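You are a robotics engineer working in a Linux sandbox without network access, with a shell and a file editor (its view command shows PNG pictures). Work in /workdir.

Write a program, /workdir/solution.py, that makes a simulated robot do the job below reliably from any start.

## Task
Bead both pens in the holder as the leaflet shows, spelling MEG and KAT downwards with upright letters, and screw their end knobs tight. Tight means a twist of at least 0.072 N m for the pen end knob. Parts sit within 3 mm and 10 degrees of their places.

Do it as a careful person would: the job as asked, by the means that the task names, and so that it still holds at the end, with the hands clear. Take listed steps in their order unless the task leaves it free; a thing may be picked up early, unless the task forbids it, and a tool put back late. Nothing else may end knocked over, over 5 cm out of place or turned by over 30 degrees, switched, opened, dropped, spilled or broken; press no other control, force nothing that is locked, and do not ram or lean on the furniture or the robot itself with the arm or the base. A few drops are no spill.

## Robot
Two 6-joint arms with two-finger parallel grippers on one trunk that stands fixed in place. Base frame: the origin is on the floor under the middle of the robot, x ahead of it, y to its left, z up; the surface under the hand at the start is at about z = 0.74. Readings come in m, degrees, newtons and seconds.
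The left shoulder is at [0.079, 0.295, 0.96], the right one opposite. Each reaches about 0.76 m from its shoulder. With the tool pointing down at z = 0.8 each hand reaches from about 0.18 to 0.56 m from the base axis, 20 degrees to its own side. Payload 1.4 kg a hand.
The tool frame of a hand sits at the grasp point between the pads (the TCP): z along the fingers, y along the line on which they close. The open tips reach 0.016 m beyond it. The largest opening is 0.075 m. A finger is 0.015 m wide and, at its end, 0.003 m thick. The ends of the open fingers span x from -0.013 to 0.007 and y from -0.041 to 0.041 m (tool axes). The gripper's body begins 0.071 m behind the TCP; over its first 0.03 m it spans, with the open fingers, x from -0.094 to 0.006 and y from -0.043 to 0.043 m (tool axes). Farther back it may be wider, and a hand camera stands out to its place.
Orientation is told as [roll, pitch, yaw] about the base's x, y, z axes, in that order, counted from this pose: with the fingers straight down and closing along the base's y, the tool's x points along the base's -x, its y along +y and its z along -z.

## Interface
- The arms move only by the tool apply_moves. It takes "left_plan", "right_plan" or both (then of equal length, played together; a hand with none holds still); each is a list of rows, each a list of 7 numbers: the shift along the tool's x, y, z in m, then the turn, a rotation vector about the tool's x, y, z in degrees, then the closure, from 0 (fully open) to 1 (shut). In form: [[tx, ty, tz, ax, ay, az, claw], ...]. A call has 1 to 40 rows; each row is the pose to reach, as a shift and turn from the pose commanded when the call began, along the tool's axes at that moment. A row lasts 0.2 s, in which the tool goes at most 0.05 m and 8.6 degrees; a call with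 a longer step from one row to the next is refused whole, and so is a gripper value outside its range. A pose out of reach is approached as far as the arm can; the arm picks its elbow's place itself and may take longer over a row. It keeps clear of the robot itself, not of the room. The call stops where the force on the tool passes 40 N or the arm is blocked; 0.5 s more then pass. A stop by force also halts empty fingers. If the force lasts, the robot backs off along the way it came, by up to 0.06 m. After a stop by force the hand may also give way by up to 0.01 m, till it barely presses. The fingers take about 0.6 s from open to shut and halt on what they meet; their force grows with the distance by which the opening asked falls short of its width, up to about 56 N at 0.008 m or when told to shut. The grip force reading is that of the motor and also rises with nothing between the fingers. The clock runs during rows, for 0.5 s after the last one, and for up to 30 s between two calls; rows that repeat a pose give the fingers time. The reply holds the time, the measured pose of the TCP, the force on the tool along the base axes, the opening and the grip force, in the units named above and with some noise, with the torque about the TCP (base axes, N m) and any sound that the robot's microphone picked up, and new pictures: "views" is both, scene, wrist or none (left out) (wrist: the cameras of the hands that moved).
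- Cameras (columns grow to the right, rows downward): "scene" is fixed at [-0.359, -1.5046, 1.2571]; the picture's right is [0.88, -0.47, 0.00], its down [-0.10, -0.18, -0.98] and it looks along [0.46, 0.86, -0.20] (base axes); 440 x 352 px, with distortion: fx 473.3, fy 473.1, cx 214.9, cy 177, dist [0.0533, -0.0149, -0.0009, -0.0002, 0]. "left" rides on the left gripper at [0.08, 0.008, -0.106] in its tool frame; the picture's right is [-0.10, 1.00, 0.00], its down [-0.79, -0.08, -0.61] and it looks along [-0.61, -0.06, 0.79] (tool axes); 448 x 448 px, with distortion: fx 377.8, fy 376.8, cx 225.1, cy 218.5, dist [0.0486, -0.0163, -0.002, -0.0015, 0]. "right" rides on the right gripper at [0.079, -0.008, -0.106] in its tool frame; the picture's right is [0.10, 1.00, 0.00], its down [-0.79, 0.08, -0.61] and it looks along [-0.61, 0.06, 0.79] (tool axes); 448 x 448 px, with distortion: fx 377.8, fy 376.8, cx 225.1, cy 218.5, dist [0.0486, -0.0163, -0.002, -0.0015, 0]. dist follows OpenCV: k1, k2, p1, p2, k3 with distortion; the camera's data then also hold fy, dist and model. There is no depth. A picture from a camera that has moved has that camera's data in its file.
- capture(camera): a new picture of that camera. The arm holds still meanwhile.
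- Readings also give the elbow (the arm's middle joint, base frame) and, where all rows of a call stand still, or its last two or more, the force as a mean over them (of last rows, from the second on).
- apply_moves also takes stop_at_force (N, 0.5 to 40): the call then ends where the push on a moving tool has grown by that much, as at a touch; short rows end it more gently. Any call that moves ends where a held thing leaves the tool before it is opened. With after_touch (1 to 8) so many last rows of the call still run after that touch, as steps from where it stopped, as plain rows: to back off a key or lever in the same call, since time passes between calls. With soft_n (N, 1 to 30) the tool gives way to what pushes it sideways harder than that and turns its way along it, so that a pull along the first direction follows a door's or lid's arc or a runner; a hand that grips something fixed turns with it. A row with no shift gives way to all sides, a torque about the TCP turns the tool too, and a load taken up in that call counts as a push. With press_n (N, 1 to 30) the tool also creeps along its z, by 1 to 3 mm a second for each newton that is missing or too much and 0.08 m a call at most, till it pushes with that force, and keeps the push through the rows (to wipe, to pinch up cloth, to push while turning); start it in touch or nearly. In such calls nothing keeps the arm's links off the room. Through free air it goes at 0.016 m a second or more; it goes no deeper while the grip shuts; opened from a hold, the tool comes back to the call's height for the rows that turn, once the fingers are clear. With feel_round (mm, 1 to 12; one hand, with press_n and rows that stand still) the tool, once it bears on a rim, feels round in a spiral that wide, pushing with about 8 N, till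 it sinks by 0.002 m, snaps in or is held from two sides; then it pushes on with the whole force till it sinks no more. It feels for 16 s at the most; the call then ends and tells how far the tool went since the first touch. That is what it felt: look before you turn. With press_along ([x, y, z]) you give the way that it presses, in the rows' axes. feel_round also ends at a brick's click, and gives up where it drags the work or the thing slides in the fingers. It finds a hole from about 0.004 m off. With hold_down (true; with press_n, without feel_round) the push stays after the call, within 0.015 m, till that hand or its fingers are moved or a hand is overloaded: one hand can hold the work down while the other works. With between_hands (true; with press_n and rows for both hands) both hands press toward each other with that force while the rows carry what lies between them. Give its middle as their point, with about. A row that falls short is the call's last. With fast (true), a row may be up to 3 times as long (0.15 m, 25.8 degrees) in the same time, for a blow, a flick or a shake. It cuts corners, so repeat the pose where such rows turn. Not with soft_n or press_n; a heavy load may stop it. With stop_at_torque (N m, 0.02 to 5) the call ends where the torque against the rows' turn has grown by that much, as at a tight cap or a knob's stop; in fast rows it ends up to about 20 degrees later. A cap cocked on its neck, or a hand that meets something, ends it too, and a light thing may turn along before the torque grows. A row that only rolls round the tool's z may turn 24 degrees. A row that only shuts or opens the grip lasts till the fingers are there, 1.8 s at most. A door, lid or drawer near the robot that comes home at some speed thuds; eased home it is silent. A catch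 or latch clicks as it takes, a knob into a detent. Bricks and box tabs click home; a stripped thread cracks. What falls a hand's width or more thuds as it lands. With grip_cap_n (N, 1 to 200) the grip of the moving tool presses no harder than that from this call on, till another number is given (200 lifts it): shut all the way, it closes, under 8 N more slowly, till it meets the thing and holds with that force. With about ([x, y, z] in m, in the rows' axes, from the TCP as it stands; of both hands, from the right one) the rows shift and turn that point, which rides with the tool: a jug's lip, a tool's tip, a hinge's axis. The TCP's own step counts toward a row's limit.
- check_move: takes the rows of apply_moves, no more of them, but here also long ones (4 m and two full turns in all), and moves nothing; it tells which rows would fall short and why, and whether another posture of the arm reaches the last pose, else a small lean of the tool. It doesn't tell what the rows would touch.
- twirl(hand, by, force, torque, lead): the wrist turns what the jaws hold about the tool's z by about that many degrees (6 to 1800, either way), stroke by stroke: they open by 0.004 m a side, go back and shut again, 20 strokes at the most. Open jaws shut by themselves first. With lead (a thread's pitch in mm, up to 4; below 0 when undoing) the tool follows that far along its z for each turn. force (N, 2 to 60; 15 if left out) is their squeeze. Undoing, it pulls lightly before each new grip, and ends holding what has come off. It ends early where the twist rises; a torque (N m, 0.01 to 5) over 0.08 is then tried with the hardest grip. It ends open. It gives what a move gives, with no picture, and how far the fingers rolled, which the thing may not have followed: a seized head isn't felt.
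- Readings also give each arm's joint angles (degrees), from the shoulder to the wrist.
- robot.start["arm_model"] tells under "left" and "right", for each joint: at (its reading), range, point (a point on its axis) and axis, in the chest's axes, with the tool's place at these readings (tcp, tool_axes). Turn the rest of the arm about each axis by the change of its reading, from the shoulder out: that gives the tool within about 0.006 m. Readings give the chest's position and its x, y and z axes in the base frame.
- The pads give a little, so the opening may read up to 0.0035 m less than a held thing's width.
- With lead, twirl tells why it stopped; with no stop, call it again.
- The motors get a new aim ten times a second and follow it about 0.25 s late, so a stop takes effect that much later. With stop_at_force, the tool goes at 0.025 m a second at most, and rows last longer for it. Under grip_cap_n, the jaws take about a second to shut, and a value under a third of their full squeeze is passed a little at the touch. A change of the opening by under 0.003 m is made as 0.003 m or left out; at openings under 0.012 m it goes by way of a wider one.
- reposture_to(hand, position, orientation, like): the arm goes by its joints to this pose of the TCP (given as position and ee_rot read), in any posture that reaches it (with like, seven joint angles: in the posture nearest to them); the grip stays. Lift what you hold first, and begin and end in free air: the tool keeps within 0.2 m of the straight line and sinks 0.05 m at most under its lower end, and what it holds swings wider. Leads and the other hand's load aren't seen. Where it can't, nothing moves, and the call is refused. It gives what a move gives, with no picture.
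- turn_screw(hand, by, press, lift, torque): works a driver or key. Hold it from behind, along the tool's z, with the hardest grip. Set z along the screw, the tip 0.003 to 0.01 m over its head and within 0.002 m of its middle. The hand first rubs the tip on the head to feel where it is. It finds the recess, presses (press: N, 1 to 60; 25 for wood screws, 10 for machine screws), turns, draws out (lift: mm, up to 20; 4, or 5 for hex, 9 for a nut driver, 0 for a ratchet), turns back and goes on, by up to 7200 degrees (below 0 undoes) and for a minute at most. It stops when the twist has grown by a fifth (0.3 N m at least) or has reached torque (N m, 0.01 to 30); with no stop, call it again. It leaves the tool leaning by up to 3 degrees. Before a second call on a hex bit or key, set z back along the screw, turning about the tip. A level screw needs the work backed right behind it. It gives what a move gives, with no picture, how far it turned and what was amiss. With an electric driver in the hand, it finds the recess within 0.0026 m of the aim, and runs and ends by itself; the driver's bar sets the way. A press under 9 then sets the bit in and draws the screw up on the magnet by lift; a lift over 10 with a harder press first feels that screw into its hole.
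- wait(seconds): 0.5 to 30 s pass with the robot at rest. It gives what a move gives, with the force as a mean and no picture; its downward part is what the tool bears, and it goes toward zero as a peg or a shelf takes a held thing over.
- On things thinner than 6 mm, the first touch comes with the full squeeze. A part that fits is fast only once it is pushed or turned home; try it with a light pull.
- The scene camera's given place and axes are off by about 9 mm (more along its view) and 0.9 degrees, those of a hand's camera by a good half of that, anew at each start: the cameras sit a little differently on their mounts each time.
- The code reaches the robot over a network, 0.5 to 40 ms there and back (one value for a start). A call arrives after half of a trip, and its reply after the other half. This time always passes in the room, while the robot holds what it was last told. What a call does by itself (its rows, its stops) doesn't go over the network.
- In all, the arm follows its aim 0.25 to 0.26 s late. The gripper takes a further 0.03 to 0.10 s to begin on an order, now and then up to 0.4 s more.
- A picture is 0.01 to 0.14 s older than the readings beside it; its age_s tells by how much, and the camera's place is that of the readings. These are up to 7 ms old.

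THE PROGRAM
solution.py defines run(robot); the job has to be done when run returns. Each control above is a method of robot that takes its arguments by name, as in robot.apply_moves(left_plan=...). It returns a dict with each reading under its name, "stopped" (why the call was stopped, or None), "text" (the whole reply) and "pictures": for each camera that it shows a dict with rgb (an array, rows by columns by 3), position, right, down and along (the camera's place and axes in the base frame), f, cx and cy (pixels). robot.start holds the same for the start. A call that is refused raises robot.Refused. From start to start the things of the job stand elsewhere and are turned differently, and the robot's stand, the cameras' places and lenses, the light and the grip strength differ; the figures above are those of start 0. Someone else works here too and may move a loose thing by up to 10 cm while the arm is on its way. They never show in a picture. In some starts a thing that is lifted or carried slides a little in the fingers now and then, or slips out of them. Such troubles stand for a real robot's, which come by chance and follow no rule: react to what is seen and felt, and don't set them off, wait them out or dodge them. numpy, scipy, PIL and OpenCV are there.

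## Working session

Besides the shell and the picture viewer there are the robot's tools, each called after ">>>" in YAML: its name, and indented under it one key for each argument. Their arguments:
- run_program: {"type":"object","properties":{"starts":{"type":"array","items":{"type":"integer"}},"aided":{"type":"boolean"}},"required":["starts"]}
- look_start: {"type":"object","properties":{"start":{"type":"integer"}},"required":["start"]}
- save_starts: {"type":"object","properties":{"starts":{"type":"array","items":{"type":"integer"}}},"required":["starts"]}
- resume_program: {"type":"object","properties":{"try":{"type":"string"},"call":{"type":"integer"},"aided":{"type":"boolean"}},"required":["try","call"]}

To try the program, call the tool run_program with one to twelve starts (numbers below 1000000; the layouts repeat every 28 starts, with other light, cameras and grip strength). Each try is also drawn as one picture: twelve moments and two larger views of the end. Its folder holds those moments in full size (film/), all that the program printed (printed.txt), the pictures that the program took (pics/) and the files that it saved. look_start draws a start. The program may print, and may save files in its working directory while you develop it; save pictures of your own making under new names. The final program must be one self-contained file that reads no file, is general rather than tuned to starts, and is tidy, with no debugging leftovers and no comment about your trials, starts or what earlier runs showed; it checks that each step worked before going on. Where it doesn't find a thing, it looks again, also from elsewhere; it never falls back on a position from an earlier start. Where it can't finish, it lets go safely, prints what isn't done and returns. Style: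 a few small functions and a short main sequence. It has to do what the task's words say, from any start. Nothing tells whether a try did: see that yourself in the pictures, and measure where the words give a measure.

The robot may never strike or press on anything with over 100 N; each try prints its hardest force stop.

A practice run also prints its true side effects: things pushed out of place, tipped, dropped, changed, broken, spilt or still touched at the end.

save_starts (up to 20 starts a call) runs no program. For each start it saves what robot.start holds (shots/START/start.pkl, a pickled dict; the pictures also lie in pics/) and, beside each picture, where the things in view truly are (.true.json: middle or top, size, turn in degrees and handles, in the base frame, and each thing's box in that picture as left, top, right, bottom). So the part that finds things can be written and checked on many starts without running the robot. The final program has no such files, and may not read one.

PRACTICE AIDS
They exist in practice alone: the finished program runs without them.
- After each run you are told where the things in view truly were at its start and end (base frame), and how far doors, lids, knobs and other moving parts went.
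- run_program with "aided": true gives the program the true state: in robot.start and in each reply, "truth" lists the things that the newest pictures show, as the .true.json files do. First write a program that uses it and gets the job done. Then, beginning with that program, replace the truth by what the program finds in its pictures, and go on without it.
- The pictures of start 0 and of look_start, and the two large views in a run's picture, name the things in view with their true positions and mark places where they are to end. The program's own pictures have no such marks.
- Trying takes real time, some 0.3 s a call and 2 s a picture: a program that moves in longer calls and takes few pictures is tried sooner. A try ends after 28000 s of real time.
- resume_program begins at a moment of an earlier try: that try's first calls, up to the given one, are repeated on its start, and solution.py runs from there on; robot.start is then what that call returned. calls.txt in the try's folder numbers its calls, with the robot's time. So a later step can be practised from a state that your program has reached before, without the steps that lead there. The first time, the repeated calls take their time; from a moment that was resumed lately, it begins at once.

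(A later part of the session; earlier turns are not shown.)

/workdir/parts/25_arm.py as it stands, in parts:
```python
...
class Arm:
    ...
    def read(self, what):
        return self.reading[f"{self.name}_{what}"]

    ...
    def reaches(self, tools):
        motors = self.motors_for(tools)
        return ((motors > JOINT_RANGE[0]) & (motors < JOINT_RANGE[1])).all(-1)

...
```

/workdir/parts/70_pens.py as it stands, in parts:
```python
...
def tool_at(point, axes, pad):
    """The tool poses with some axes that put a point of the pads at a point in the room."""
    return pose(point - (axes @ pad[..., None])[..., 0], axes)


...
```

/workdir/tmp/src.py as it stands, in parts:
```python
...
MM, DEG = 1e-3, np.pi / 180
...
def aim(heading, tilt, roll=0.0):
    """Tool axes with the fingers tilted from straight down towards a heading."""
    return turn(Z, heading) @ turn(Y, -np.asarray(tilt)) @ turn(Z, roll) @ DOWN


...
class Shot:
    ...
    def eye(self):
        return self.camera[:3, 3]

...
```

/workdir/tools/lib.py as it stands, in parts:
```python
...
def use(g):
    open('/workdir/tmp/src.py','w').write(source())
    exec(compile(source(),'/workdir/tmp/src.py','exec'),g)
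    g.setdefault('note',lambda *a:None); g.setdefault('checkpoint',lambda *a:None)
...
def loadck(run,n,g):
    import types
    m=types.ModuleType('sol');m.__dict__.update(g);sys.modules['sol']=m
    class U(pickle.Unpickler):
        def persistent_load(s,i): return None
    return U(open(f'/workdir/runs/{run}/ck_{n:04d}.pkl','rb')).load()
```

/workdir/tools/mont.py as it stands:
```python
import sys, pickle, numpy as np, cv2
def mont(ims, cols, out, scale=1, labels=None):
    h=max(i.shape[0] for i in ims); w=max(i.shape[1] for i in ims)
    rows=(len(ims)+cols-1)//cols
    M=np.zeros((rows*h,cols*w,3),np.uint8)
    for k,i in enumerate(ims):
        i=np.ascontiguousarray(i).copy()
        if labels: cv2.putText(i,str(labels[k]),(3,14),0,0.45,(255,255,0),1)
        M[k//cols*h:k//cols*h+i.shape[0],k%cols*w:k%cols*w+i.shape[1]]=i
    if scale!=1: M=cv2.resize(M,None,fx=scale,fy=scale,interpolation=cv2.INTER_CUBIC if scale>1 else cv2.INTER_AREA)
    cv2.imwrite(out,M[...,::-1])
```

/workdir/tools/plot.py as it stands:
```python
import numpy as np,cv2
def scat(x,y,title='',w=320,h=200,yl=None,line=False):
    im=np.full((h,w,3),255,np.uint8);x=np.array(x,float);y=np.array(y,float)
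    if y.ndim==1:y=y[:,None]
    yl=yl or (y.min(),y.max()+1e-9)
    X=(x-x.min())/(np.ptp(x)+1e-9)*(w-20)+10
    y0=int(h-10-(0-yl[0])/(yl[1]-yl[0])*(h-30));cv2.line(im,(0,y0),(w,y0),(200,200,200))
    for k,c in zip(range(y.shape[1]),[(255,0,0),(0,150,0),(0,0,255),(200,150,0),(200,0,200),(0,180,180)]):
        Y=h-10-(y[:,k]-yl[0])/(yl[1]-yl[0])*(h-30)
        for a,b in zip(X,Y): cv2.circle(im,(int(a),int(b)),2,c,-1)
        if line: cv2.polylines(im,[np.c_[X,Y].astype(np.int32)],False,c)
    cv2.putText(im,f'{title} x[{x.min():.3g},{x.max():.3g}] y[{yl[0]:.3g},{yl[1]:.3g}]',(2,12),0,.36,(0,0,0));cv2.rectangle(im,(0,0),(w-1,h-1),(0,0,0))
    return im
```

```bash
cd /workdir && cat parts/40_calibrate.py parts/50_find.py
```

```text
# ---------------------------------------------------------------- calibration

# An arm's errors: joint offsets, sag, shift and turn of its stand, shift and turn of its camera about the fingers.
ARM_USUAL = np.r_[[0] * 6, [0, 0.019, 0.002, 0.014, 0.015, 0], [0, 0, -3 * MM], [0, -0.8 * DEG, 0], [0] * 6]
ARM_DOUBT = np.r_[np.array([0.4, 1, 1, 3, 2, 2.5]) * DEG, [0.005] * 6, np.array([15, 4, 5]) * MM,
                  np.array([0.2, 0.4, 0.01]) * DEG, np.array([0.4, 0.4, 0.8]) * MM, [0.2 * DEG] * 3]
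PLAY = 0.07 * DEG
PIXEL = 1 / 380


def softened(errors):
    """Errors, counted in their spreads, with the large ones tamed."""
    return np.sign(errors) * np.sqrt(2 * np.log1p(errors ** 2 / 2))


def best_matches(looks, others):
    """For each feature, the one among the others that clearly looks most like it, or -1."""
    nearest = cv2.BFMatcher().knnMatch(looks, others, k=2)
    return np.array([a.trainIdx if a.distance < 0.8 * b.distance else -1 for a, b in nearest])


def shared_sights(shots):
    """Features seen in two shots: the shots' numbers, the two sights, and whether the pair agrees on it."""
    sift = cv2.SIFT_create(contrastThreshold=0.02, edgeThreshold=6, enable_precise_upscale=True)
    features = []
    for shot in shots:
        grey = cv2.cvtColor(shot.rgb, cv2.COLOR_RGB2GRAY)
        points, looks = sift.compute(grey, [p for p in sift.detect(grey, shot.clear) if 1.9 < p.size < 9])
        if len(points) > 20:
            features.append((shots.index(shot), shot.sights(cv2.KeyPoint_convert(points)), np.sqrt(looks)))
    found = []
    for (i, sights_i, looks_i), (j, sights_j, looks_j) in combinations(features, 2):
        there, back = best_matches(looks_i, looks_j), best_matches(looks_j, looks_i)
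        mutual = (there >= 0) & (back[there] == np.arange(len(there)))
        a, b = np.hsplit(np.unique(np.c_[sights_i[mutual], sights_j[there[mutual]]], axis=0), 2)
        plausible = np.abs(ray_gaps(shots[i].camera, a, shots[j].camera, b)) < 0.1
        a, b = a[plausible], b[plausible]
        agreed = np.zeros(len(a), bool)
        if len(a) >= 15:
            _, inliers = cv2.findEssentialMat(a[:, :2] / a[:, 2:], b[:, :2] / b[:, 2:], np.eye(3), threshold=0.8 * PIXEL)
            if inliers is not None and inliers.sum() >= 12:
                agreed = inliers[:, 0] > 0
        found.append((np.full(len(a), i), a, np.full(len(a), j), b, agreed))
    if sum(pair[-1].any() for pair in found) < len(shots) / 2:
        raise Trouble("the pictures have too little in common to calibrate the arms")
    return [np.concatenate(column) for column in zip(*found)]


def ray_gaps(cameras_a, sights_a, cameras_b, sights_b):
    """The angles by which pairs of rays miss each other."""
    a = (cameras_a[..., :3, :3] @ sights_a[..., None])[..., 0]
    b = (cameras_b[..., :3, :3] @ sights_b[..., None])[..., 0]
    line = unit(cameras_b[..., :3, 3] - cameras_a[..., :3, 3])
    across_a, across_b = np.cross(line, a), np.cross(line, b)
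    return (across_a * b).sum(-1) / np.sqrt((across_a ** 2 + across_b ** 2).sum(-1))


def find_mount(shots):
    """How a hand's camera truly sits, from the outline of the fingers, both nearly shut and open, in its shots."""
    views = []
    for group in ([s for s in shots if s.width < 30 * MM], [s for s in shots if s.width > 30 * MM]):
        view = group[0].from_hand()
        view.slopes, view.clear = np.median([shot.slopes for shot in group], axis=0), np.ones_like(view.clear)
        view.width = np.mean([shot.width for shot in group])
        views.append(view)
    seen, _ = fit(views, lambda view: both_fingers(FINGER_EDGES[:2], view.width), np.eye(4),
                  [4 * MM] * 3 + [0.3 * DEG] * 3, reach=16, wobble=0)
    seen, strength = fit(views, lambda view: both_fingers(FINGER_EDGES, view.width), seen,
                         [1 * MM] * 3 + [0.1 * DEG] * 3, reach=2, wobble=0)
    note('finger strength', round(strength, 2))
    return inverse(seen) @ view.camera


def calibrate(arms, shots):
    """Finds the errors of the arms and their cameras with which all shots show one and the same room."""
    for arm in arms:
        own = [shot for shot in shots if shot.arm is arm]
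        colours = np.vstack([shot.rgb[::4, ::4][shot.clear[::4, ::4] > 0] for shot in own]) + 1.0
        arm.balance = 1 / np.median(colours / colours.mean(1, keepdims=True), axis=0)
        arm.mount = find_mount(own)
    mounts = [arm.mount for arm in arms]
    i, a, j, b, used = shared_sights(shots)
    motors, told = np.array([shot.motors for shot in shots]), np.array([shot.told for shot in shots])
    owners = [np.array([shot.arm is arm for shot in shots]) for arm in arms]
    split = len(arms) * len(ARM_DOUBT)

    def gaps(errors):
        plays, cameras = errors[split:].reshape(-1, 6) * PLAY, told.copy()
        for arm, own, mount, values in zip(arms, owners, mounts, errors[:split].reshape(len(arms), -1)):
            arm.offsets, arm.sag, stand, slip = (ARM_USUAL + values * ARM_DOUBT).reshape(4, 6)
            arm.stand = shifted(pose(arm.base), stand) @ pose(-arm.base)
            arm.mount = shifted(np.eye(4), slip) @ mount
            cameras[own] = arm.correction(motors[own], plays[own]) @ told[own] @ arm.mount
        return ray_gaps(cameras[i], a, cameras[j], b) / PIXEL

    errors = np.zeros(split + len(shots) * 6)
    for spread in (4.0, 1.0, 0.3):
        errors = least_squares(lambda e: np.r_[softened(gaps(e)[used] / spread), e], errors, max_nfev=6).x
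        used = np.abs(gaps(errors)) < 3 * spread
    for shot, play in zip(shots, errors[split:].reshape(-1, 6) * PLAY):
        shot.place(play)
    note('calibration', used.sum(), len(used), np.median(np.abs(gaps(errors)[used])).round(3), 'play', errors[split:].std().round(2))
    for arm in arms: note(arm.name, arm.offsets / DEG, arm.sag, arm.mount[:3, 3] / MM)


# ---------------------------------------------------------------- finding things

CELL = 2 * MM
GRID = np.moveaxis(np.mgrid[0.12:0.86:CELL, -0.52:0.64:CELL, 0:1], 0, -1)[:, :, 0]
HUES = {"red": 0, "orange": 24, "yellow": 48, "green": 134, "teal": 184, "blue": 222, "purple": 268, "pink": 332}


def overhead(shots, layer, points):
    """The median of a layer of the pictures at some points; 0 where fewer than two shots see them."""
    values = np.sort([np.where(shot.sees(points), sample(layer(shot), shot.pixels(points)), np.nan) for shot in shots], 0)
    count = np.isfinite(values).sum(0, keepdims=True)
    return np.where(count > 1, np.take_along_axis(values, np.maximum(count - 1, 0) // 2, 0), 0)[0].astype(np.float32)


def peaks(scores, apart, least):
    """The cells that score highest in their surroundings, best first."""
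    smooth = cv2.GaussianBlur(scores, (0, 0), 0.7)
    cells = np.argwhere((smooth == cv2.dilate(smooth, np.ones((int(2 * apart / CELL) + 1,) * 2))) & (smooth > least))
    return sorted(map(tuple, cells), key=lambda cell: -smooth[cell])


def watching(shots, place, most=8):
    """The nearest shots that see a place."""
    around = place + ring(4 * MM, corners=4)
    return sorted((shot for shot in shots if shot.sees(around).all()), key=lambda shot: np.linalg.norm(shot.eye - place))[:most]


def colour_at(shots, place):
    """The name of the colour of a small thing, or grey."""
    disc = np.vstack([ring(radius * MM, corners=12) for radius in (2, 3.5, 5)])
    colours, light = [], []
    for shot in shots:
        seen = sample(shot.rgb, shot.pixels(place + disc @ shot.camera[:3, :3].T))
        colours.append(seen * shot.arm.balance)
        light.append(seen.mean(1) / np.median(shot.rgb[shot.clear > 0]))
    colours = np.vstack(colours)
    fullness = np.ptp(colours, axis=1) / (colours.max(1) + 20)
    if np.percentile(fullness, 70) < 0.2:
        return "black" if np.median(light) < 0.65 else "grey"
    telling = colours[(fullness >= np.median(fullness)) & (colours.max(1) <= max(240, np.median(colours.max(1))))]
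    hues = cv2.cvtColor(np.float32(telling[None]), cv2.COLOR_RGB2HSV)[0, :, 0]
    return min(HUES, key=lambda name: np.minimum(np.abs(wrap(hues - HUES[name], 360)), 30).sum())


def woodness(shot):
    _, red, yellow = np.moveaxis(shot.lab, -1, 0)
    return np.float32((yellow > 12) & (red > -0.3 * yellow) & (red < yellow))


def lightness(shot):
    return shot.lab[..., 0] - np.median(shot.lab[..., 0][shot.clear > 0])


def find_block(shots, shape, layer):
    """The pose of a block that stands out from the table in a layer of the pictures; its x points away from the robot."""
    size = np.ptp(shape[0], axis=0)
    points = GRID + (TABLE + size[2]) * Z
    seen = np.minimum(overhead(shots, layer, points), overhead(shots, layer, GRID + (TABLE + 5 * MM) * Z))
    yaws, scores = np.arange(-90, 90, 5) * DEG, []
    for yaw in yaws:
        beyond = Box(pose(axes=turn(Z, yaw)), size / 2).distance(GRID[:71, :71] * 2 - GRID[35, 35] * 2)
        inside, outside = beyond < 0, (beyond > 2 * CELL) & (beyond < 6 * CELL)
        kernel = cv2.resize(inside / inside.sum() - outside / outside.sum(), (141, 141))
        scores.append(cv2.filter2D(seen, -1, kernel))
    found = []
    for cell in peaks(np.max(scores, 0), 40 * MM, 0)[:3]:
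        guess, own = pose(points[cell], turn(Z, yaws[np.argmax(scores, 0)[cell]])), watching(shots, points[cell], 12)
        guess, _ = fit(own, shape, guess, upright(4 * MM, 5 * MM, 3 * DEG), reach=8)
        found.append(fit(own, shape, guess, upright(MM, MM, DEG, DEG)))
    return max(found, key=lambda result: result[1])


def level(arms, shots, points, heights):
    """Shifts and tips the calibration so that some points come to their known heights; returns the change."""
    middle = points.mean(0)
    terms = np.c_[np.ones(len(points)), (points - middle)[:, :2]]
    rise, along_x, along_y = least_squares(lambda plane: softened((terms @ plane + points[:, 2] - heights) / MM), np.zeros(3), x_scale=MM).x
    change = shifted(pose(middle), np.array([0, 0, rise, along_y, -along_x, 0])) @ pose(-middle)
    for arm in arms:
        arm.stand = change @ arm.stand
    for shot in shots:
        shot.tool = change @ shot.tool
    return change


@dataclass(eq=False)
class Piece:
    """A bead or a knob; the z of its pose runs along its hole, towards its proper top."""
    name: str
    pose: np.ndarray
    strength: float = 0.0

    @property
    def shape(self):
        return CUBE if self.name in LETTERS else KNOB if self.name == "knob" else ROUND

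    @property
    def place(self):
        return self.pose[:3, 3]

    @property
    def stands(self):
        return (abs(self.pose[2, 2]) if self.shape is ROUND else self.pose[2, 2]) > 0.9

    def parts(self, shot):
        """The body, and the ends that are turned towards the camera."""
        towards = unit(shot.eye - self.place) @ self.pose[:3, 2]
        return self.shape[:1] + [end for end in self.shape[1:] if np.sign(end[0, 2]) * towards > 0.15]

    def fitted(self, shots, doubt, **options):
        return Piece(self.name, *fit(shots, self.parts, self.pose, doubt, **options))


def stroke(*corners):
    return np.reshape(corners, (-1, 2))


# The letter on each colour of cube, as strokes in mm, and whether it is darker (-1) or lighter (1) than the cube.
LETTERS = {"red": (1, [stroke(-3, -3.7, -3, 3.7, 0, -3.5, 3, 3.7, 3, -3.7)]),
           "yellow": (-1, [stroke(2.8, 3.5, -2.4, 3.5, -2.4, -3.5, 2.8, -3.5), stroke(-2.4, 0, 2.4, 0)]),
           "green": (1, [stroke(3, 2, 1.5, 3.6, -1, 3.6, -3.1, 1.6, -3.1, -1.6, -1, -3.6, 1.5, -3.6, 3.2, -2.3, 3.2, -0.3, 0.5, -0.3)]),
           "orange": (-1, [stroke(-2.5, 3.7, -2.5, -3.7), stroke(2.6, 3.7, -2.5, -1.2), stroke(-0.7, 0.5, 2.8, -3.7)]),
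           "purple": (1, [stroke(-3.1, -3.7, 0, 3.7, 3.1, -3.7), stroke(-2, -1.6, 2, -1.6)]),
           "blue": (1, [stroke(-3, 3.5, 3, 3.5), stroke(0, 3.5, 0, -3.7)]),
           "pink": (1, [stroke(-2.5, -3.7, -2.5, 3.5, 2, 3.5, 2.7, 1.7, 2, 0, -2.5, 0), stroke(0.5, 0, 2.8, -3.7)])}
WAYS_UP = Rotation.from_rotvec(np.array([0 * X, X, -X, Y, -Y, 2 * X]) * np.pi / 2).as_matrix()


def pattern(values):
    return unit(np.ravel(values - np.mean(values)) + 1e-9)


def read_cube(shots, cube):
    """The cube with its pose turned so that its letters, as the shots show them, stand along z."""
    ink, strokes = LETTERS[cube.name]
    across, up = np.meshgrid(*[np.linspace(-5.5, 5.5, 23)] * 2)
    letter = cv2.polylines(np.zeros((23, 23), np.float32), [np.int32(16 * (2 * line + 11)) for line in strokes], False, ink, 2, shift=4)
    letter, hole = (pattern(cv2.GaussianBlur(face, (0, 0), 1.3)) for face in (letter, -np.float32(np.hypot(across, up) < 2.7)))
    faces = [(turn(Z, k * np.pi / 2), letter) for k in range(4)] + [(turn(Y, side * np.pi / 2), hole) for side in (1, -1)]

    def likeness(frame):
        total = 0
        for (axes, expected), shot in product(faces, shots):
            face = frame @ pose(axes=axes)
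            points = carry(face, np.dstack([np.full_like(up, 7), across, up]) * MM)
            width = unit(shot.eye - cube.place) @ face[:3, 0] / np.linalg.norm(shot.eye - cube.place)
            if width > 0.8 and shot.sees(points).all():
                total += width ** 2 * pattern(sample(shot.lab, shot.pixels(points))[..., 0]) @ expected
        return total

    frames = cube.pose @ pose(axes=WAYS_UP)
    return Piece(cube.name, max(frames, key=likeness), cube.strength)


def best_fit(shots, name, place):
    """A piece of some kind, fitted in the way that suits the shots best: standing, lying and turned."""
    if name in LETTERS:
        ways = [turn(Z, yaw * DEG) for yaw in (0, 30, 60)]
    else:
        ways = [np.eye(3)] + [turn(Z, yaw * DEG) @ turn(Y, np.pi / 2) for yaw in range(0, 360 if name == "knob" else 180, 45)]
    fits = [Piece(name, pose(place, axes)).fitted(shots[:5], upright(2.5 * MM, MM, 15 * DEG), reach=3, most=24) for axes in ways]
    best = max(fits, key=lambda piece: piece.strength + 0.15 * piece.stands)
    if name in LETTERS:
        best = read_cube(shots, best)
    return best.fitted(shots, upright(MM, 1.5 * MM, 4 * DEG), reach=1.5)


def identify(shots, place):
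    """The piece that lies about at a place."""
    colour = colour_at(shots, place)
    piece = best_fit(shots, "white" if colour == "grey" else colour, place)
    return best_fit(shots, "knob", place) if colour == "grey" and piece.strength < 1.35 else piece
```

```bash
cd /workdir && cat parts/55_bench.py parts/58_survey.py parts/60_travel.py parts/70_pens.py tools/dev.py tools/lib.py tools/e3.py tools/build.sh tools/pics.py
```

```text
# ---------------------------------------------------------------- what is known of the bench

BOARD_TOP = TABLE + 8 * MM
BEAM = Box(pose((0.045, 0, 0.823)), np.array([0.12, 0.44, 0.033]))


class Bench:
    """The arms, and where the things are."""

    def __init__(self, robot):
        self.arms = self.left, self.right = Arm(robot, "left"), Arm(robot, "right")
        self.holder = self.rack = self.board = None
        self.pens, self.pieces, self.clutter = {}, [], []

    def find_blocks(self, shots):
        shapes = (HOLDER, RACK, BOARD)
        frames = [find_block(shots, shape, layer)[0] for shape, layer in zip(shapes, (woodness, woodness, lightness))]
        corners = np.vstack([carry(frame, shape[1]) for frame, shape in zip(frames, shapes)])
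        change = level(self.arms, shots, corners, np.repeat([TABLE + np.ptp(shape[0][:, 2]) for shape in shapes], 8))
        self.holder, self.rack, self.board = [pose((change @ frame)[:3, 3], turn(Z, yaw_of(frame))) for frame in frames]
        for arm in self.arms:
            arm.screens[:] = [box_round(self.holder, HOLDER), box_round(self.rack, RACK)]

    def floor(self, points):
        """The height of what things stand on at some points."""
        flat = points * [1, 1, 0] + self.board[2, 3] * Z
        return np.where(box_round(self.board, BOARD).distance(flat) < MM, BOARD_TOP, TABLE)

    def find_pens(self, shots):
        for hole in carry(self.rack, RACK_HOLES):
            guess = pose(hole - 34 * MM * Z, self.rack[:3, :3] @ turn(Z, 30 * DEG))
            own = watching(shots, hole + 25 * MM * Z)
            frame, strength = fit(own, PEN, guess, upright(0.7 * MM, MM, 0, 2 * DEG), reach=4)
            self.pens[colour_at(own, hole + 20 * MM * Z)] = frame
            note('pen', list(self.pens)[-1], frame[:3, 3], frame[:3, 2], round(strength, 2))

    def find_pieces(self, shots):
        """Notes all that looks like a bead or a knob, and where the table is cluttered with other things."""
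        points = GRID + (self.floor(GRID) + 7 * MM)[..., None] * Z
        spots = overhead(shots, lambda shot: shot.spottiness, points)
        busy = cv2.medianBlur(np.uint8(100 * spots), 25) / 100 - np.median(spots[spots > 0])
        self.pieces, self.clutter = [], []
        for cell in peaks(spots, 12 * MM, 0.6):
            own = watching(shots, points[cell])
            if busy[cell] > 0.1:
                self.clutter.append(points[cell])
            elif len(own) > 1 and self.tabs.distance(points[cell]) > 5 * MM:
                self.pieces.append(identify(own, points[cell]))

    @property
    def tabs(self):
        return box_round(self.holder, in_mm(block(24, 194, -46, -39)))

    def obstacles(self, but=None):
        boxes = [BEAM, self.tabs, box_round(self.holder, HOLDER), box_round(self.rack, RACK), box_round(raised(self.board, 2 * MM), BOARD)]
        boxes += [box_round(frame, in_mm(block(17, 17, 0, 165))) for name, frame in self.pens.items() if name != but]
        boxes += [box_round(piece.pose, piece.shape) for piece in self.pieces if piece is not but]
        return boxes + [Box(pose(place), np.full(3, 15 * MM)) for place in self.clutter]


# ---------------------------------------------------------------- the first look round

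# For the left arm: x, y and z of the tool, its heading, tilt and roll in degrees, and the closure.
SURVEY = np.array([(0.24, 0.22, 0.99, 0, 0, 0, 0.9), (0.22, 0.26, 1.0, 35, 0, 0, 0.25), (0.38, 0.26, 0.965, 15, 0, 0, 0.25),
                   (0.5, 0.25, 0.96, 10, 15, 0, 0.25), (0.44, 0.27, 0.96, -10, 25, 25, 0.9), (0.45, 0.28, 0.96, -55, 10, 0, 0.25),
                   (0.52, 0.2, 0.955, -25, 12, 0, 0.25), (0.56, 0.1, 0.96, -15, 32, 0, 0.9), (0.48, 0.06, 0.96, 0, 20, -25, 0.25),
                   (0.36, -0.02, 0.96, 30, 12, 0, 0.25), (0.41, 0.12, 0.955, -10, 0, 0, 0.25), (0.33, 0.15, 0.98, -20, 42, 0, 0.9),
                   (0.3, 0.1, 0.97, 40, 8, 0, 0.9), (0.25, 0.05, 0.99, 0, 0, 0, 0.25), (0.27, 0.24, 0.98, -45, 5, 0, 0.25)])


def survey(arm, views):
    shots = []
    for x, y, z, heading, tilt, roll, arm.claw in views:
        arm.glide(pose((x, y * arm.side, z), aim(heading * arm.side * DEG, tilt * DEG, roll * arm.side * DEG)))
        shots.append(arm.look())
    arm.glide(pose((0.2, 0.3 * arm.side, 1.06), aim(0, 15 * DEG)))
    return shots


def take_stock(bench):
    shots = survey(bench.right, []) + survey(bench.left, SURVEY) + survey(bench.right, SURVEY)
    calibrate(bench.arms, shots)
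    bench.find_blocks(shots)
    bench.find_pens(shots)
    bench.find_pieces(shots)
    for p in bench.pieces: note('piece', p.name, p.place, 'up', p.pose[2, 2].round(1), round(p.strength, 2))
    return shots


# ---------------------------------------------------------------- keeping clear of things

# The hand as balls: x, y, z and radius in the tool's frame.
FINGER_BALLS = np.vstack([np.interp([0, 0.07, 0.16, 0.28, 0.45, 0.7, 1], [0, 1], [0, 1])[:, None] * np.subtract(root, tip) + tip
                          for tip, root in [((3.5, 1, 11.5, 3), (-6, 12, -55, 14)), ((1, 1, 11.5, 3), (-32, 12, -55, 14)),
                                            ((-1.5, 1, 11.5, 3), (-62, 12, -55, 14))]]) * MM
BODY_BALLS = np.array([(x, y, -88, 23) for x in (-15, -44, -75) for y in (-27, 0, 27)]
                      + [(-44, 0, -125, 40), (-44, 0, -166, 40), (-95, 0, -170, 36), (86, 0, -114, 21), (55, 0, -122, 14), (25, 0, -126, 14)]) * MM
HIGH = 0.97


def clearance(arm, motors, boxes, width, load=np.zeros((0, 4))):
    """How far the hand, its load and the forearm keep from the boxes and (but for the fingertips) the table, in each posture."""
    frames = [arm.stand @ frame for frame in links(arm.base, motors + arm.bend(motors))]
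    fingers = [(FINGER_BALLS + [0, width / 2, 0, 0]) * [1, side, 1, 1] for side in (1, -1)]
    balls = np.vstack([BODY_BALLS, load, *fingers])
    forearm = np.linspace(0.4, 1, 5)[:, None] * FOREARM
    centres = np.concatenate([carry(frames[-1], balls[:, :3]), carry(frames[2], forearm), carry(frames[3], WRIST[None] / 2)], -2)
    radii = np.r_[balls[:, 3], [35 * MM] * 6]
    gaps = (centres[..., 2] - TABLE - radii)[..., radii > 8 * MM].min(-1)
    for box in boxes:
        gaps = np.minimum(gaps, (box.distance(centres) - radii).min(-1))
    return gaps


def lifted(arm, tool, height):
    """A pose above the given one, drawn in towards the arm as far as its reach asks."""
    inwards = unit((arm.base - tool[:3, 3]) * [1, 1, 0])
    shifts = np.linspace(0, 0.2, 21)[:, None] * inwards + max(height - tool[2, 3], 0) * Z
    choices = pose(shifts) @ tool
    return choices[np.argmax(arm.reaches(choices))] if arm.reaches(choices).any() else tool


def travel(bench, arm, goal, but=None, load=np.zeros((0, 4))):
    """Takes the tool to a pose by the way that best keeps clear of everything."""
    start, boxes, ways = arm.tool, bench.obstacles(but), []
    for leaving, arriving in product((0, 0.84, HIGH, HIGH + 0.1), repeat=2):
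        stops = [arm.motors, *arm.motors_for(np.array([lifted(arm, start, leaving), lifted(arm, goal, arriving), goal]))]
        motors = np.vstack([np.linspace(a, b, 100) for a, b in zip(stops, stops[1:])])
        gaps = clearance(arm, motors[::5], boxes, arm.read("grip_width"), load)
        lengths = np.linalg.norm(np.diff(np.r_[motors[::5], motors[-1:]], axis=0), axis=1)
        ways.append((lengths @ (1 + 300 * np.exp(-gaps / (7 * MM))), gaps.min(), motors))
    _, gap, motors = min(ways, key=lambda way: way[0])
    note('travel', arm.name, goal[:3, 3].round(3), 'gap', round(gap / MM))
    stopped = arm.follow(motors)
    if stopped:
        raise Trouble(f"the {arm.name} arm was stopped on its way: {stopped}")


def park(bench, arm):
    travel(bench, arm, pose((0.2, 0.3 * arm.side, 1.06), aim(0, 15 * DEG)))


# ---------------------------------------------------------------- the pens

PEN_PAD, PEN_GRIP = np.array([1, 0, 6]) * MM, 55 * MM


def tool_at(point, axes, pad):
    """The tool poses with some axes that put a point of the pads at a point in the room."""
    return pose(point - (axes @ pad[..., None])[..., 0], axes)


def choose(bench, arm, tools, costs, width, but, lift=25 * MM):
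    """The cheapest of some tool poses, counting nearness to other things there and above, and its cost."""
    pairs = np.array([tools, raised(tools, lift)])
    usable = arm.reaches(pairs.reshape(-1, 4, 4)).reshape(2, -1).all(0)
    if not usable.any():
        return None, np.inf
    motors = arm.motors_for(pairs[:, usable].reshape(-1, 4, 4))
    gaps = clearance(arm, motors, bench.obstacles(but), width).reshape(2, -1).min(0)
    costs = np.where(gaps > MM, costs[usable] + 20 * np.exp(-gaps / (3 * MM)), np.inf)
    return tools[usable][np.argmin(costs)], costs.min()


def pen_grasp(bench, name):
    pen, arm = bench.pens[name], bench.left
    flats, skews, tilts = (values.ravel() * DEG for values in np.meshgrid(np.arange(0, 360, 60), [0, -10, 10, -18, 18], [45, 50]))
    point = carry(pen, PEN_GRIP * Z[None])[0]
    headings = yaw_of(pen) + flats + skews
    askew = wrap(headings - np.arctan2(*(point - arm.base)[1::-1]))
    tools = tool_at(point, aim(headings, tilts), PEN_PAD)
    return choose(bench, arm, tools, askew ** 2 + 3 * np.abs(skews) + tilts, 30 * MM, name)




# ================= development wrapper (not part of the final program)
import pickle as _pk, time as _tm, os as _os, traceback as _tb, builtins as _bi
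np.set_printoptions(precision=4, suppress=True, linewidth=220)
class _Rec:
    def __init__(s, robot):
        s._r = robot; s.start = robot.start; s.Refused = robot.Refused; s.log = [('start', {}, robot.start)]; s.notes = []
    def __getattr__(s, name):
        def call(*a, **k):
            r = getattr(s._r, name)(*a, **k)
            s.log.append((name, k, r))
            return r
        return call
_REC = None
def note(*a):
    _REC.notes.append(f'[{len(_REC.log)-1 + _BASE}] ' + ' '.join(str(x) for x in a))
import sys as _sys, types as _ty
def _register():
    m = _ty.ModuleType('sol'); m.__dict__.update(globals()); _sys.modules['sol'] = m
    for c in list(globals().values()):
        if isinstance(c, type) and c.__module__ == globals().get('__name__', 'builtins') and c.__name__ in ('Arm', 'Shot', 'Box', 'Piece', 'Bench', 'Pen', 'Grasp'): c.__module__ = 'sol'
class _P(_pk.Pickler):
    def persistent_id(s, o): return 'robot' if isinstance(o, _Rec) else None
class _U(_pk.Unpickler):
    def persistent_load(s, i): return _REC
def checkpoint(obj, tag=''):
    _register(); n = len(_REC.log)-1 + _BASE
    _P(open(f'ck_{n:04d}.pkl', 'wb')).dump(obj); note('checkpoint', tag)
def restore(run, n):
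    global _BASE
    _register(); _BASE = n; _REC.log[0][1]['base'] = n
    return _U(open(f'/workdir/runs/{run}/ck_{n:04d}.pkl', 'rb')).load()
def truth(name):
    return [t for n, k, r in _REC.log[-1:] for t in r.get('truth', []) if name in t['name']]
Shot.__getstate__ = lambda s: {k: v for k, v in s.__dict__.items() if k not in ('lab', 'slopes', 'clear', 'spottiness')}
_BASE = 0
_run = run
def run(robot):
    global _REC
    _REC = _Rec(robot); t0 = _tm.time()
    try:
        globals().get('experiment', _run)(_REC)
    except Exception:
        note(_tb.format_exc()); _bi.print(_tb.format_exc()[-500:])
    finally:
        for n, k, r in _REC.log:
            for p in r.get('pictures', {}).values():
                if not isinstance(p['rgb'], bytes): p['rgb'] = cv2.imencode('.png', p['rgb'])[1].tobytes()
        _pk.dump(_REC.log, open('log.pkl', 'wb'))
        open('notes.txt', 'w').write('\n'.join(_REC.notes) + '\n')
        _bi.print('real', round(_tm.time() - t0), 's; pictures', sum(len(r.get('pictures', {})) for n, k, r in _REC.log))
import sys,pickle,glob,json,os,numpy as np,cv2
sys.path.insert(0,'/workdir/tools')
from mont import mont
from plot import scat
np.set_printoptions(precision=4,suppress=True,linewidth=220)
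def loadlog(run):
    L=pickle.load(open(f'/workdir/runs/{run}/log.pkl','rb'))
    for n,k,r in L:
        for p in r.get('pictures',{}).values():
            if isinstance(p['rgb'],bytes): p['rgb']=cv2.imdecode(np.frombuffer(p['rgb'],np.uint8),1)
    return L
def source():
    return ''.join(open(f).read() for f in sorted(glob.glob('/workdir/parts/*.py')))
def use(g):
    open('/workdir/tmp/src.py','w').write(source())
    exec(compile(source(),'/workdir/tmp/src.py','exec'),g)
    g.setdefault('note',lambda *a:None); g.setdefault('checkpoint',lambda *a:None)
def flip(im): return np.ascontiguousarray(im[::-1,::-1])
class FakeRobot:
    def __init__(s,start): s.start=start
def survey_of(run,g):
    """arms, shots, truth of a recorded run"""
    L=loadlog(run);rb=FakeRobot(L[0][2]);arms=[g['Arm'](rb,'left'),g['Arm'](rb,'right')];shots=[];truth={}
    for n,k,r in L:
        for t in r.get('truth',[]): truth[(t['name'],tuple(np.round(t['centre'],2)))]=t
        if n=='start': continue
        for a in arms:
            if a.name in r.get('pictures',{}): a.reading=r;shots.append(g['Shot'](a,r['pictures'][a.name]))
    return arms,shots,list(truth.values())
S12=[0,3,4,7,9,10,11,19,22,24,25,26]
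N12=[1,5,6,8,12,13,14,15,16,17,18,20]
def runof(s): return f'010_start{s}' if s in S12 else f'011_start{s}'
def drawparts(im,sh,parts,frame,g,col=(255,0,0),sc=1):
    for part in parts:
        hull=cv2.convexHull(((sh.pixels(g['carry'](frame,part))+.5)*sc-.5).astype(np.float32))
        cv2.polylines(im,[np.round(hull*16).astype(np.int32)],True,col,1,cv2.LINE_AA,4)
def shape_of(t,g):
    n=t['name']
    return g['CUBE'] if 'letter' in n else g['ROUND'] if 'round' in n else g['KNOB'] if 'knob' in n else None
def savecal(s,arms,shots,truth):
    for a in arms: a.robot=a.reading=None
    for x in shots:
        for k in ('lab','slopes','clear'): x.__dict__.pop(k,None)
    pickle.dump((arms,shots,truth),open(f'/workdir/tmp/cal_{s}.pkl','wb'))
def loadcal(s): return pickle.load(open(f'/workdir/tmp/cal_{s}.pkl','rb'))
def rigid(A,B):
    from scipy.spatial.transform import Rotation
    a,b=A.mean(0),B.mean(0);R=Rotation.align_vectors(B-b,A-a)[0]
    return R,b-a,(R.apply(A-a)+b-B)
def goldshots(s,g):
    """survey shots with cameras anchored on the truth"""
    arms,shots,truth=survey_of(runof(s),g);G=pickle.load(open(f'/workdir/tmp/goldC_{s}.pkl','rb'))
    for a,m in zip(arms,G[4]): a.mount=m
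    for x,c in zip(shots,G[0]): x.tool=c@np.linalg.inv(x.arm.mount)
    return arms,shots,truth
def loadck(run,n,g):
    import types
    m=types.ModuleType('sol');m.__dict__.update(g);sys.modules['sol']=m
    class U(pickle.Unpickler):
        def persistent_load(s,i): return None
    return U(open(f'/workdir/runs/{run}/ck_{n:04d}.pkl','rb')).load()
def experiment(robot):
    bench,shots=restore('012_start55',63)
    a=bench.left
    for _ in range(2):
        todo=[n for n in ('pink','teal') if box_round(bench.holder,HOLDER).distance(bench.pens[n][:3,3])>0]
        name=min(todo,key=lambda n:pen_grasp(bench,n)[1]);g,c=pen_grasp(bench,name);note(name,c,g[:3,3],yaw_of(g@pose(axes=DOWN))/DEG)
        a.claw=1-30/75;travel(bench,a,raised(g,.02),but=name);s1=a.look()
        a.settle(g);s2=a.look()
        pen,st=fit([s1,s2],PEN,bench.pens[name],upright(MM,MM,0,.5*DEG),reach=4);note('pen moved',difference(bench.pens[name],pen)/MM,st)
        g=shifted(g,np.r_[difference(bench.pens[name],pen)[:3],0,0,0]);a.settle(g)
        a.open_to(0);held=inverse(a.tool)@pen;note('grip',a.read('grip_width'),a.read('grasp_force'),a.read('force'),held)
        a.line(raised(a.tool,.055),pace=.2);note('lifted',a.read('grip_width'),a.read('force'));s3=a.look()
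        h2,st=fit([s3.from_hand()],PEN,held,[MM,.5*MM,MM,DEG,2*DEG,DEG],reach=4);note('in hand',difference(held,h2)/MM,st,truth(name+' pen'))
        del bench.pens[name]
        sock=carry(bench.holder,SOCKETS)[0 if name=='pink' else 1]
        tilt=np.arccos(-g[2,2]);axes=aim(yaw_of(bench.holder),tilt);foot=held[:3,3]*[1,0,1]
        goal=tool_at(sock,axes,foot)
        load=np.c_[carry(held,np.linspace(0,.155,12)[:,None]*Z),np.full(12,.007)]
        travel(bench,a,raised(goal,.015),load=load);s4=a.look()
        checkpoint((bench,held,goal,name),'over socket')
        for k in range(12):
            st=a.line(raised(goal,.005-.004*k),stop_at_force=12)
            note('down',((a.tool-goal)[:3,3]/MM).round(1),a.read('force'),st)
            if k in (1,3):a.look()
            if st: break
        a.look();pen=a.tool@held;a.open_to(.03);a.look();bench.pens[name]=pen;note(pen,truth(name+' pen'))
        a.line(a.tool@pose((0,0,-.03)));a.look()
    checkpoint((bench,shots),'pens in')
#!/bin/bash
# build.sh [experiment file]: development build
cd /workdir; cat parts/*.py tools/dev.py $1 > solution.py; python3 -m py_compile solution.py
from lib import *
run=sys.argv[1];lo,hi=int(sys.argv[2]),int(sys.argv[3]);cols=int(sys.argv[4]) if len(sys.argv)>4 else 3;sc=float(sys.argv[5]) if len(sys.argv)>5 else 1
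base=int(open(f'/workdir/runs/{run}/notes.txt').read().split(']')[0][1:]) if os.path.exists(f'/workdir/runs/{run}/base') else 0
L=loadlog(run);base=L[0][1].get('base',0)
P=[(i+base,flip(p['rgb']) if c!='scene' else p['rgb']) for i,(n,k,r) in enumerate(L) for c,p in r.get('pictures',{}).items() if i and lo<=i+base<=hi]
if len(sys.argv)>6: x0,y0,x1,y1=map(int,sys.argv[6].split(','));P=[(i,p[y0:y1,x0:x1]) for i,p in P]
mont([cv2.resize(p,None,fx=sc,fy=sc,interpolation=cv2.INTER_CUBIC if sc>1 else cv2.INTER_AREA) for i,p in P],cols,'/workdir/tmp/a.png',labels=[i for i,p in P])
```

View /workdir/start0/pics/000_scene.png

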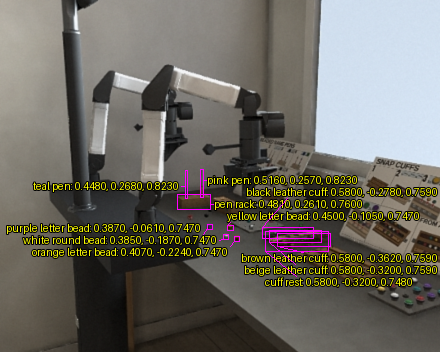

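```bash
cd /workdir && ls runs | tail -30 && ls runs/014_start55 runs/014_start55/film && cat runs/014_start55/notes.txt | cut -c1-400 | tail -40
```

```text
010_start10
010_start11
010_start19
010_start22
010_start24
010_start25
010_start26
010_start3
010_start4
010_start7
010_start9
011_start1
011_start12
011_start13
011_start14
011_start15
011_start16
011_start17
011_start18
011_start20
011_start5
011_start6
011_start8
012_start32
012_start37
012_start38
012_start51
012_start55
013_start55
014_start55
runs/014_start55:
calls.txt
ck_0080.pkl
ck_0123.pkl
ck_0142.pkl
film
film.png
log.pkl
notes.txt
pics
printed.txt
solution.py

runs/014_start55/film:
00_76s.png
01_82s.png
02_87s.png
03_93s.png
04_98s.png
05_104s.png
06_116s.png
07_123s.png
08_130s.png
09_137s.png
10_145s.png
11_151s.png
[87] down [ -0.1   0.4 -10.8] [0.6, -1.5, -0.1] None
[88] down [  0.2   0.4 -14. ] [-0.7, -0.9, 2.1] None
[89] down [  0.    1.  -20.6] [-4.8, 3.9, 1.6] None
[90] down [ -0.1   0.5 -23.5] [5.0, -5.5, -0.1] None
[91] down [ -0.2   0.7 -27.1] [-6.6, 6.1, 1.3] None
[92] down [ -0.9   0.5 -30.6] [0.1, -0.1, 0.4] None
[93] down [ -0.8   0.5 -35.3] [-2.3, 1.9, 2.0] None
[94] down [ -0.6   0.4 -38.1] [-6.2, 5.5, 4.4] None
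[97] [[-0.4985 -0.8668  0.0124  0.499 ]
 [ 0.8658 -0.4971  0.0566 -0.0465]
 [-0.0429  0.039   0.9983  0.7481]
 [ 0.      0.      0.      1.    ]] [{'name': 'teal pen', 'centre': [0.505, -0.04, 0.823], 'size': [0.011, 0.013, 0.155], 'yaw': -90.0, 'tilt': 0, 'foot_top_z': [0.746, 0.901]}]
[99] pink 1.119729761158242 [0.5077 0.1535 0.8061] -17.804736968627623
[99] travel left [0.508 0.154 0.826] gap -7
[111] pen moved [-0.4004  1.3321 -0.5746  1.0671  3.7978  0.    ] 1.6860687012204527
[119] grip 0.0102 51.0 [0.6, 0.0, -0.1] [[ 0.3584  0.6101 -0.7066  0.0395]
 [ 0.8649 -0.5019  0.0053 -0.0005]
 [-0.3514 -0.6131 -0.7076  0.045 ]
 [ 0.      0.      0.      1.    ]]
[120] lifted 0.0102 [-4.0, 1.4, -0.6]
[121] in hand [-0.3696  0.2602  0.0437 -5.2456 18.4441  0.471 ] 1.5374138937547424 [{'name': 'pink pen', 'centre': [0.516, 0.156, 0.878], 'size': [0.011, 0.013, 0.155], 'yaw': -107.0, 'tilt': 1, 'foot_top_z': [0.8, 0.955]}]
[121] travel left [0.496 0.035 0.861] gap 12
[123] checkpoint over socket
[124] down [0.6 0.9 4.2] [-4.1, 2.2, -0.2] None
[125] down [0.8 0.4 1.4] [-5.3, 3.4, 0.9] None
[127] down [ 0.5 -0.6 -3.3] [-0.2, 0.2, 0.6] None
[128] down [ 1.1 -0.1 -6.2] [-0.5, 0.3, 1.1] None
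[130] down [ -0.8   0.1 -12.3] [0.8, -0.7, 0.7] None
[131] down [  0.2   0.1 -14.7] [1.4, -0.9, -0.3] None
[132] down [  0.1   1.2 -18.8] [-0.6, -0.3, 1.0] None
[133] down [ -0.1   0.2 -23.6] [0.4, 0.5, 1.0] None
[134] down [  0.    1.1 -26.4] [0.2, 0.0, 1.1] None
[135] down [ -0.1   0.5 -30.6] [-1.7, 2.7, 1.7] None
[136] down [ -0.    0.3 -36.4] [-1.8, 2.0, 1.5] None
[137] down [ -0.1   0.7 -40.2] [-0.1, 0.2, 1.5] None
[140] [[-0.4932 -0.8699  0.0005  0.4998]
 [ 0.8699 -0.4932  0.002   0.0353]
 [-0.0015  0.0015  1.      0.746 ]
 [ 0.      0.      0.      1.    ]] [{'name': 'pink pen', 'centre': [0.506, 0.04, 0.823], 'size': [0.011, 0.013, 0.155], 'yaw': -90.0, 'tilt': 1, 'foot_top_z': [0.746, 0.901]}]
[142] checkpoint pens in
```

```bash
cd /workdir
cat > tools/t33.py <<'EOF'
from lib import *
use(globals())
bench,shots=loadck('014_start55',142,globals())
a=bench.left
a.offsets[:]=0;a.stand=np.eye(4)
pad=np.array([2.3,0,10.2])*MM
for hx in (.505,.555):
  for y in (.04,-.04):
    for z in (.83,.91,.95):
        out=[]
        for h in (0,-35,-90):
            t=np.arange(0,60,1.)
            ok=a.reaches(tool_at(np.array([hx,y,z]),aim(np.full(len(t),h*DEG),t*DEG),pad))
            out.append((h,int(t[ok][0]) if ok.any() else None))
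        hs=np.arange(-150,90,5.)
        for tt in (35,45,55):
            ok=a.reaches(tool_at(np.array([hx,y,z]),aim(hs*DEG,np.full(len(hs),tt*DEG)),pad))
            out.append((f't{tt}',(int(hs[ok][0]),int(hs[ok][-1])) if ok.any() else None))
        print(hx,y,z,out)
EOF
cd tools && python3 t33.py; cd ..; cat runs/014_start55/printed.txt | tail -30; python3 - <<'EOF'
import json,glob
for f in sorted(glob.glob('/workdir/shots/27/pics/*.true.json'))[:1]:
    print(open(f).read()[:1500])
EOF
```

```text
0.505 0.04 0.83 [(0, 10), (-35, 10), (-90, 9), ('t35', (-115, 55)), ('t45', (-115, 50)), ('t55', (-110, 50))]
0.505 0.04 0.91 [(0, 17), (-35, 16), (-90, 21), ('t35', (-100, 40)), ('t45', (-105, 45)), ('t55', (-105, 45))]
0.505 0.04 0.95 [(0, 21), (-35, 20), (-90, 30), ('t35', (-95, 35)), ('t45', (-100, 40)), ('t55', (-100, 40))]
0.505 -0.04 0.83 [(0, 22), (-35, 20), (-90, 26), ('t35', (-100, 25)), ('t45', (-105, 30)), ('t55', (-110, 35))]
0.505 -0.04 0.91 [(0, 29), (-35, 25), (-90, 35), ('t35', (-90, 15)), ('t45', (-100, 25)), ('t55', (-105, 30))]
0.505 -0.04 0.95 [(0, 34), (-35, 29), (-90, 41), ('t35', (-75, 0)), ('t45', (-90, 20)), ('t55', (-100, 25))]
0.555 0.04 0.83 [(0, 21), (-35, 20), (-90, 30), ('t35', (-95, 35)), ('t45', (-95, 40)), ('t55', (-100, 45))]
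0.555 0.04 0.91 [(0, 27), (-35, 25), (-90, 43), ('t35', (-80, 25)), ('t45', (-90, 35)), ('t55', (-95, 40))]
0.555 0.04 0.95 [(0, 31), (-35, 29), (-90, 51), ('t35', (-70, 15)), ('t45', (-85, 30)), ('t55', (-90, 35))]
0.555 -0.04 0.83 [(0, 32), (-35, 29), (-90, 44), ('t35', (-75, 5)), ('t45', (-90, 20)), ('t55', (-95, 25))]
0.555 -0.04 0.91 [(0, 39), (-35, 34), (-90, 52), ('t35', (-55, -15)), ('t45', (-80, 10)), ('t55', (-90, 20))]
0.555 -0.04 0.95 [(0, 43), (-35, 37), (-90, 58), ('t35', None), ('t45', (-70, 5)), ('t55', (-85, 15))]
real 128 s; pictures 18
{"time_s": 0.0, "things": [{"name": "pink pen", "centre": [0.515, 0.157, 0.823], "size": [0.011, 0.013, 0.155], "yaw": -108.0, "tilt": 0, "foot_top_z": [0.746, 0.901], "box": [226, 260, 240, 368]}, {"name": "white round bead", "centre": [0.567, 0.06, 0.747], "size": [0.017, 0.017, 0.014], "yaw": -146.0, "tilt": 0, "foot_top_z": [0.74, 0.754], "box": [148, 275, 161, 287]}, {"name": "green letter bead", "centre": [0.355, -0.295, 0.747], "size": [0.014, 0.014, 0.014], "yaw": -132.0, "tilt": 0, "foot_top_z": [0.74, 0.754]}, {"name": "yellow letter bead", "centre": [0.387, -0.197, 0.747], "size": [0.014, 0.014, 0.014], "yaw": 137.0, "tilt": 0, "foot_top_z": [0.74, 0.754]}, {"name": "red letter bead", "centre": [0.427, 0.03, 0.747], "size": [0.014, 0.014, 0.014], "yaw": -63.0, "tilt": 0, "foot_top_z": [0.74, 0.754], "box": [90, 176, 111, 198]}, {"name": "white round bead", "centre": [0.638, -0.191, 0.747], "size": [0.017, 0.017, 0.014], "yaw": -88.0, "tilt": 0, "foot_top_z": [0.74, 0.754]}, {"name": "teal pen", "centre": [0.45, 0.181, 0.823], "size": [0.011, 0.013, 0.155], "yaw": -108.0, "tilt": 2, "foot_top_z": [0.746, 0.901], "box": [244, 210, 273, 319]}, {"name": "black round bead", "centre": [0.388, 0.043, 0.747], "size":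 [0.017, 0.017, 0.014], "yaw": 13.0, "tilt": 0, "foot_top_z": [0.74, 0.754], "box": [95, 143, 114, 162]}, {"name": "blue letter bead", "centre": [0.31, -0.137, 0.747], "size": [0.014, 0.014, 0.014], "yaw": -61.0, "tilt": 0, "foot_top_z": [0.74, 0.754]}, {"name"
```

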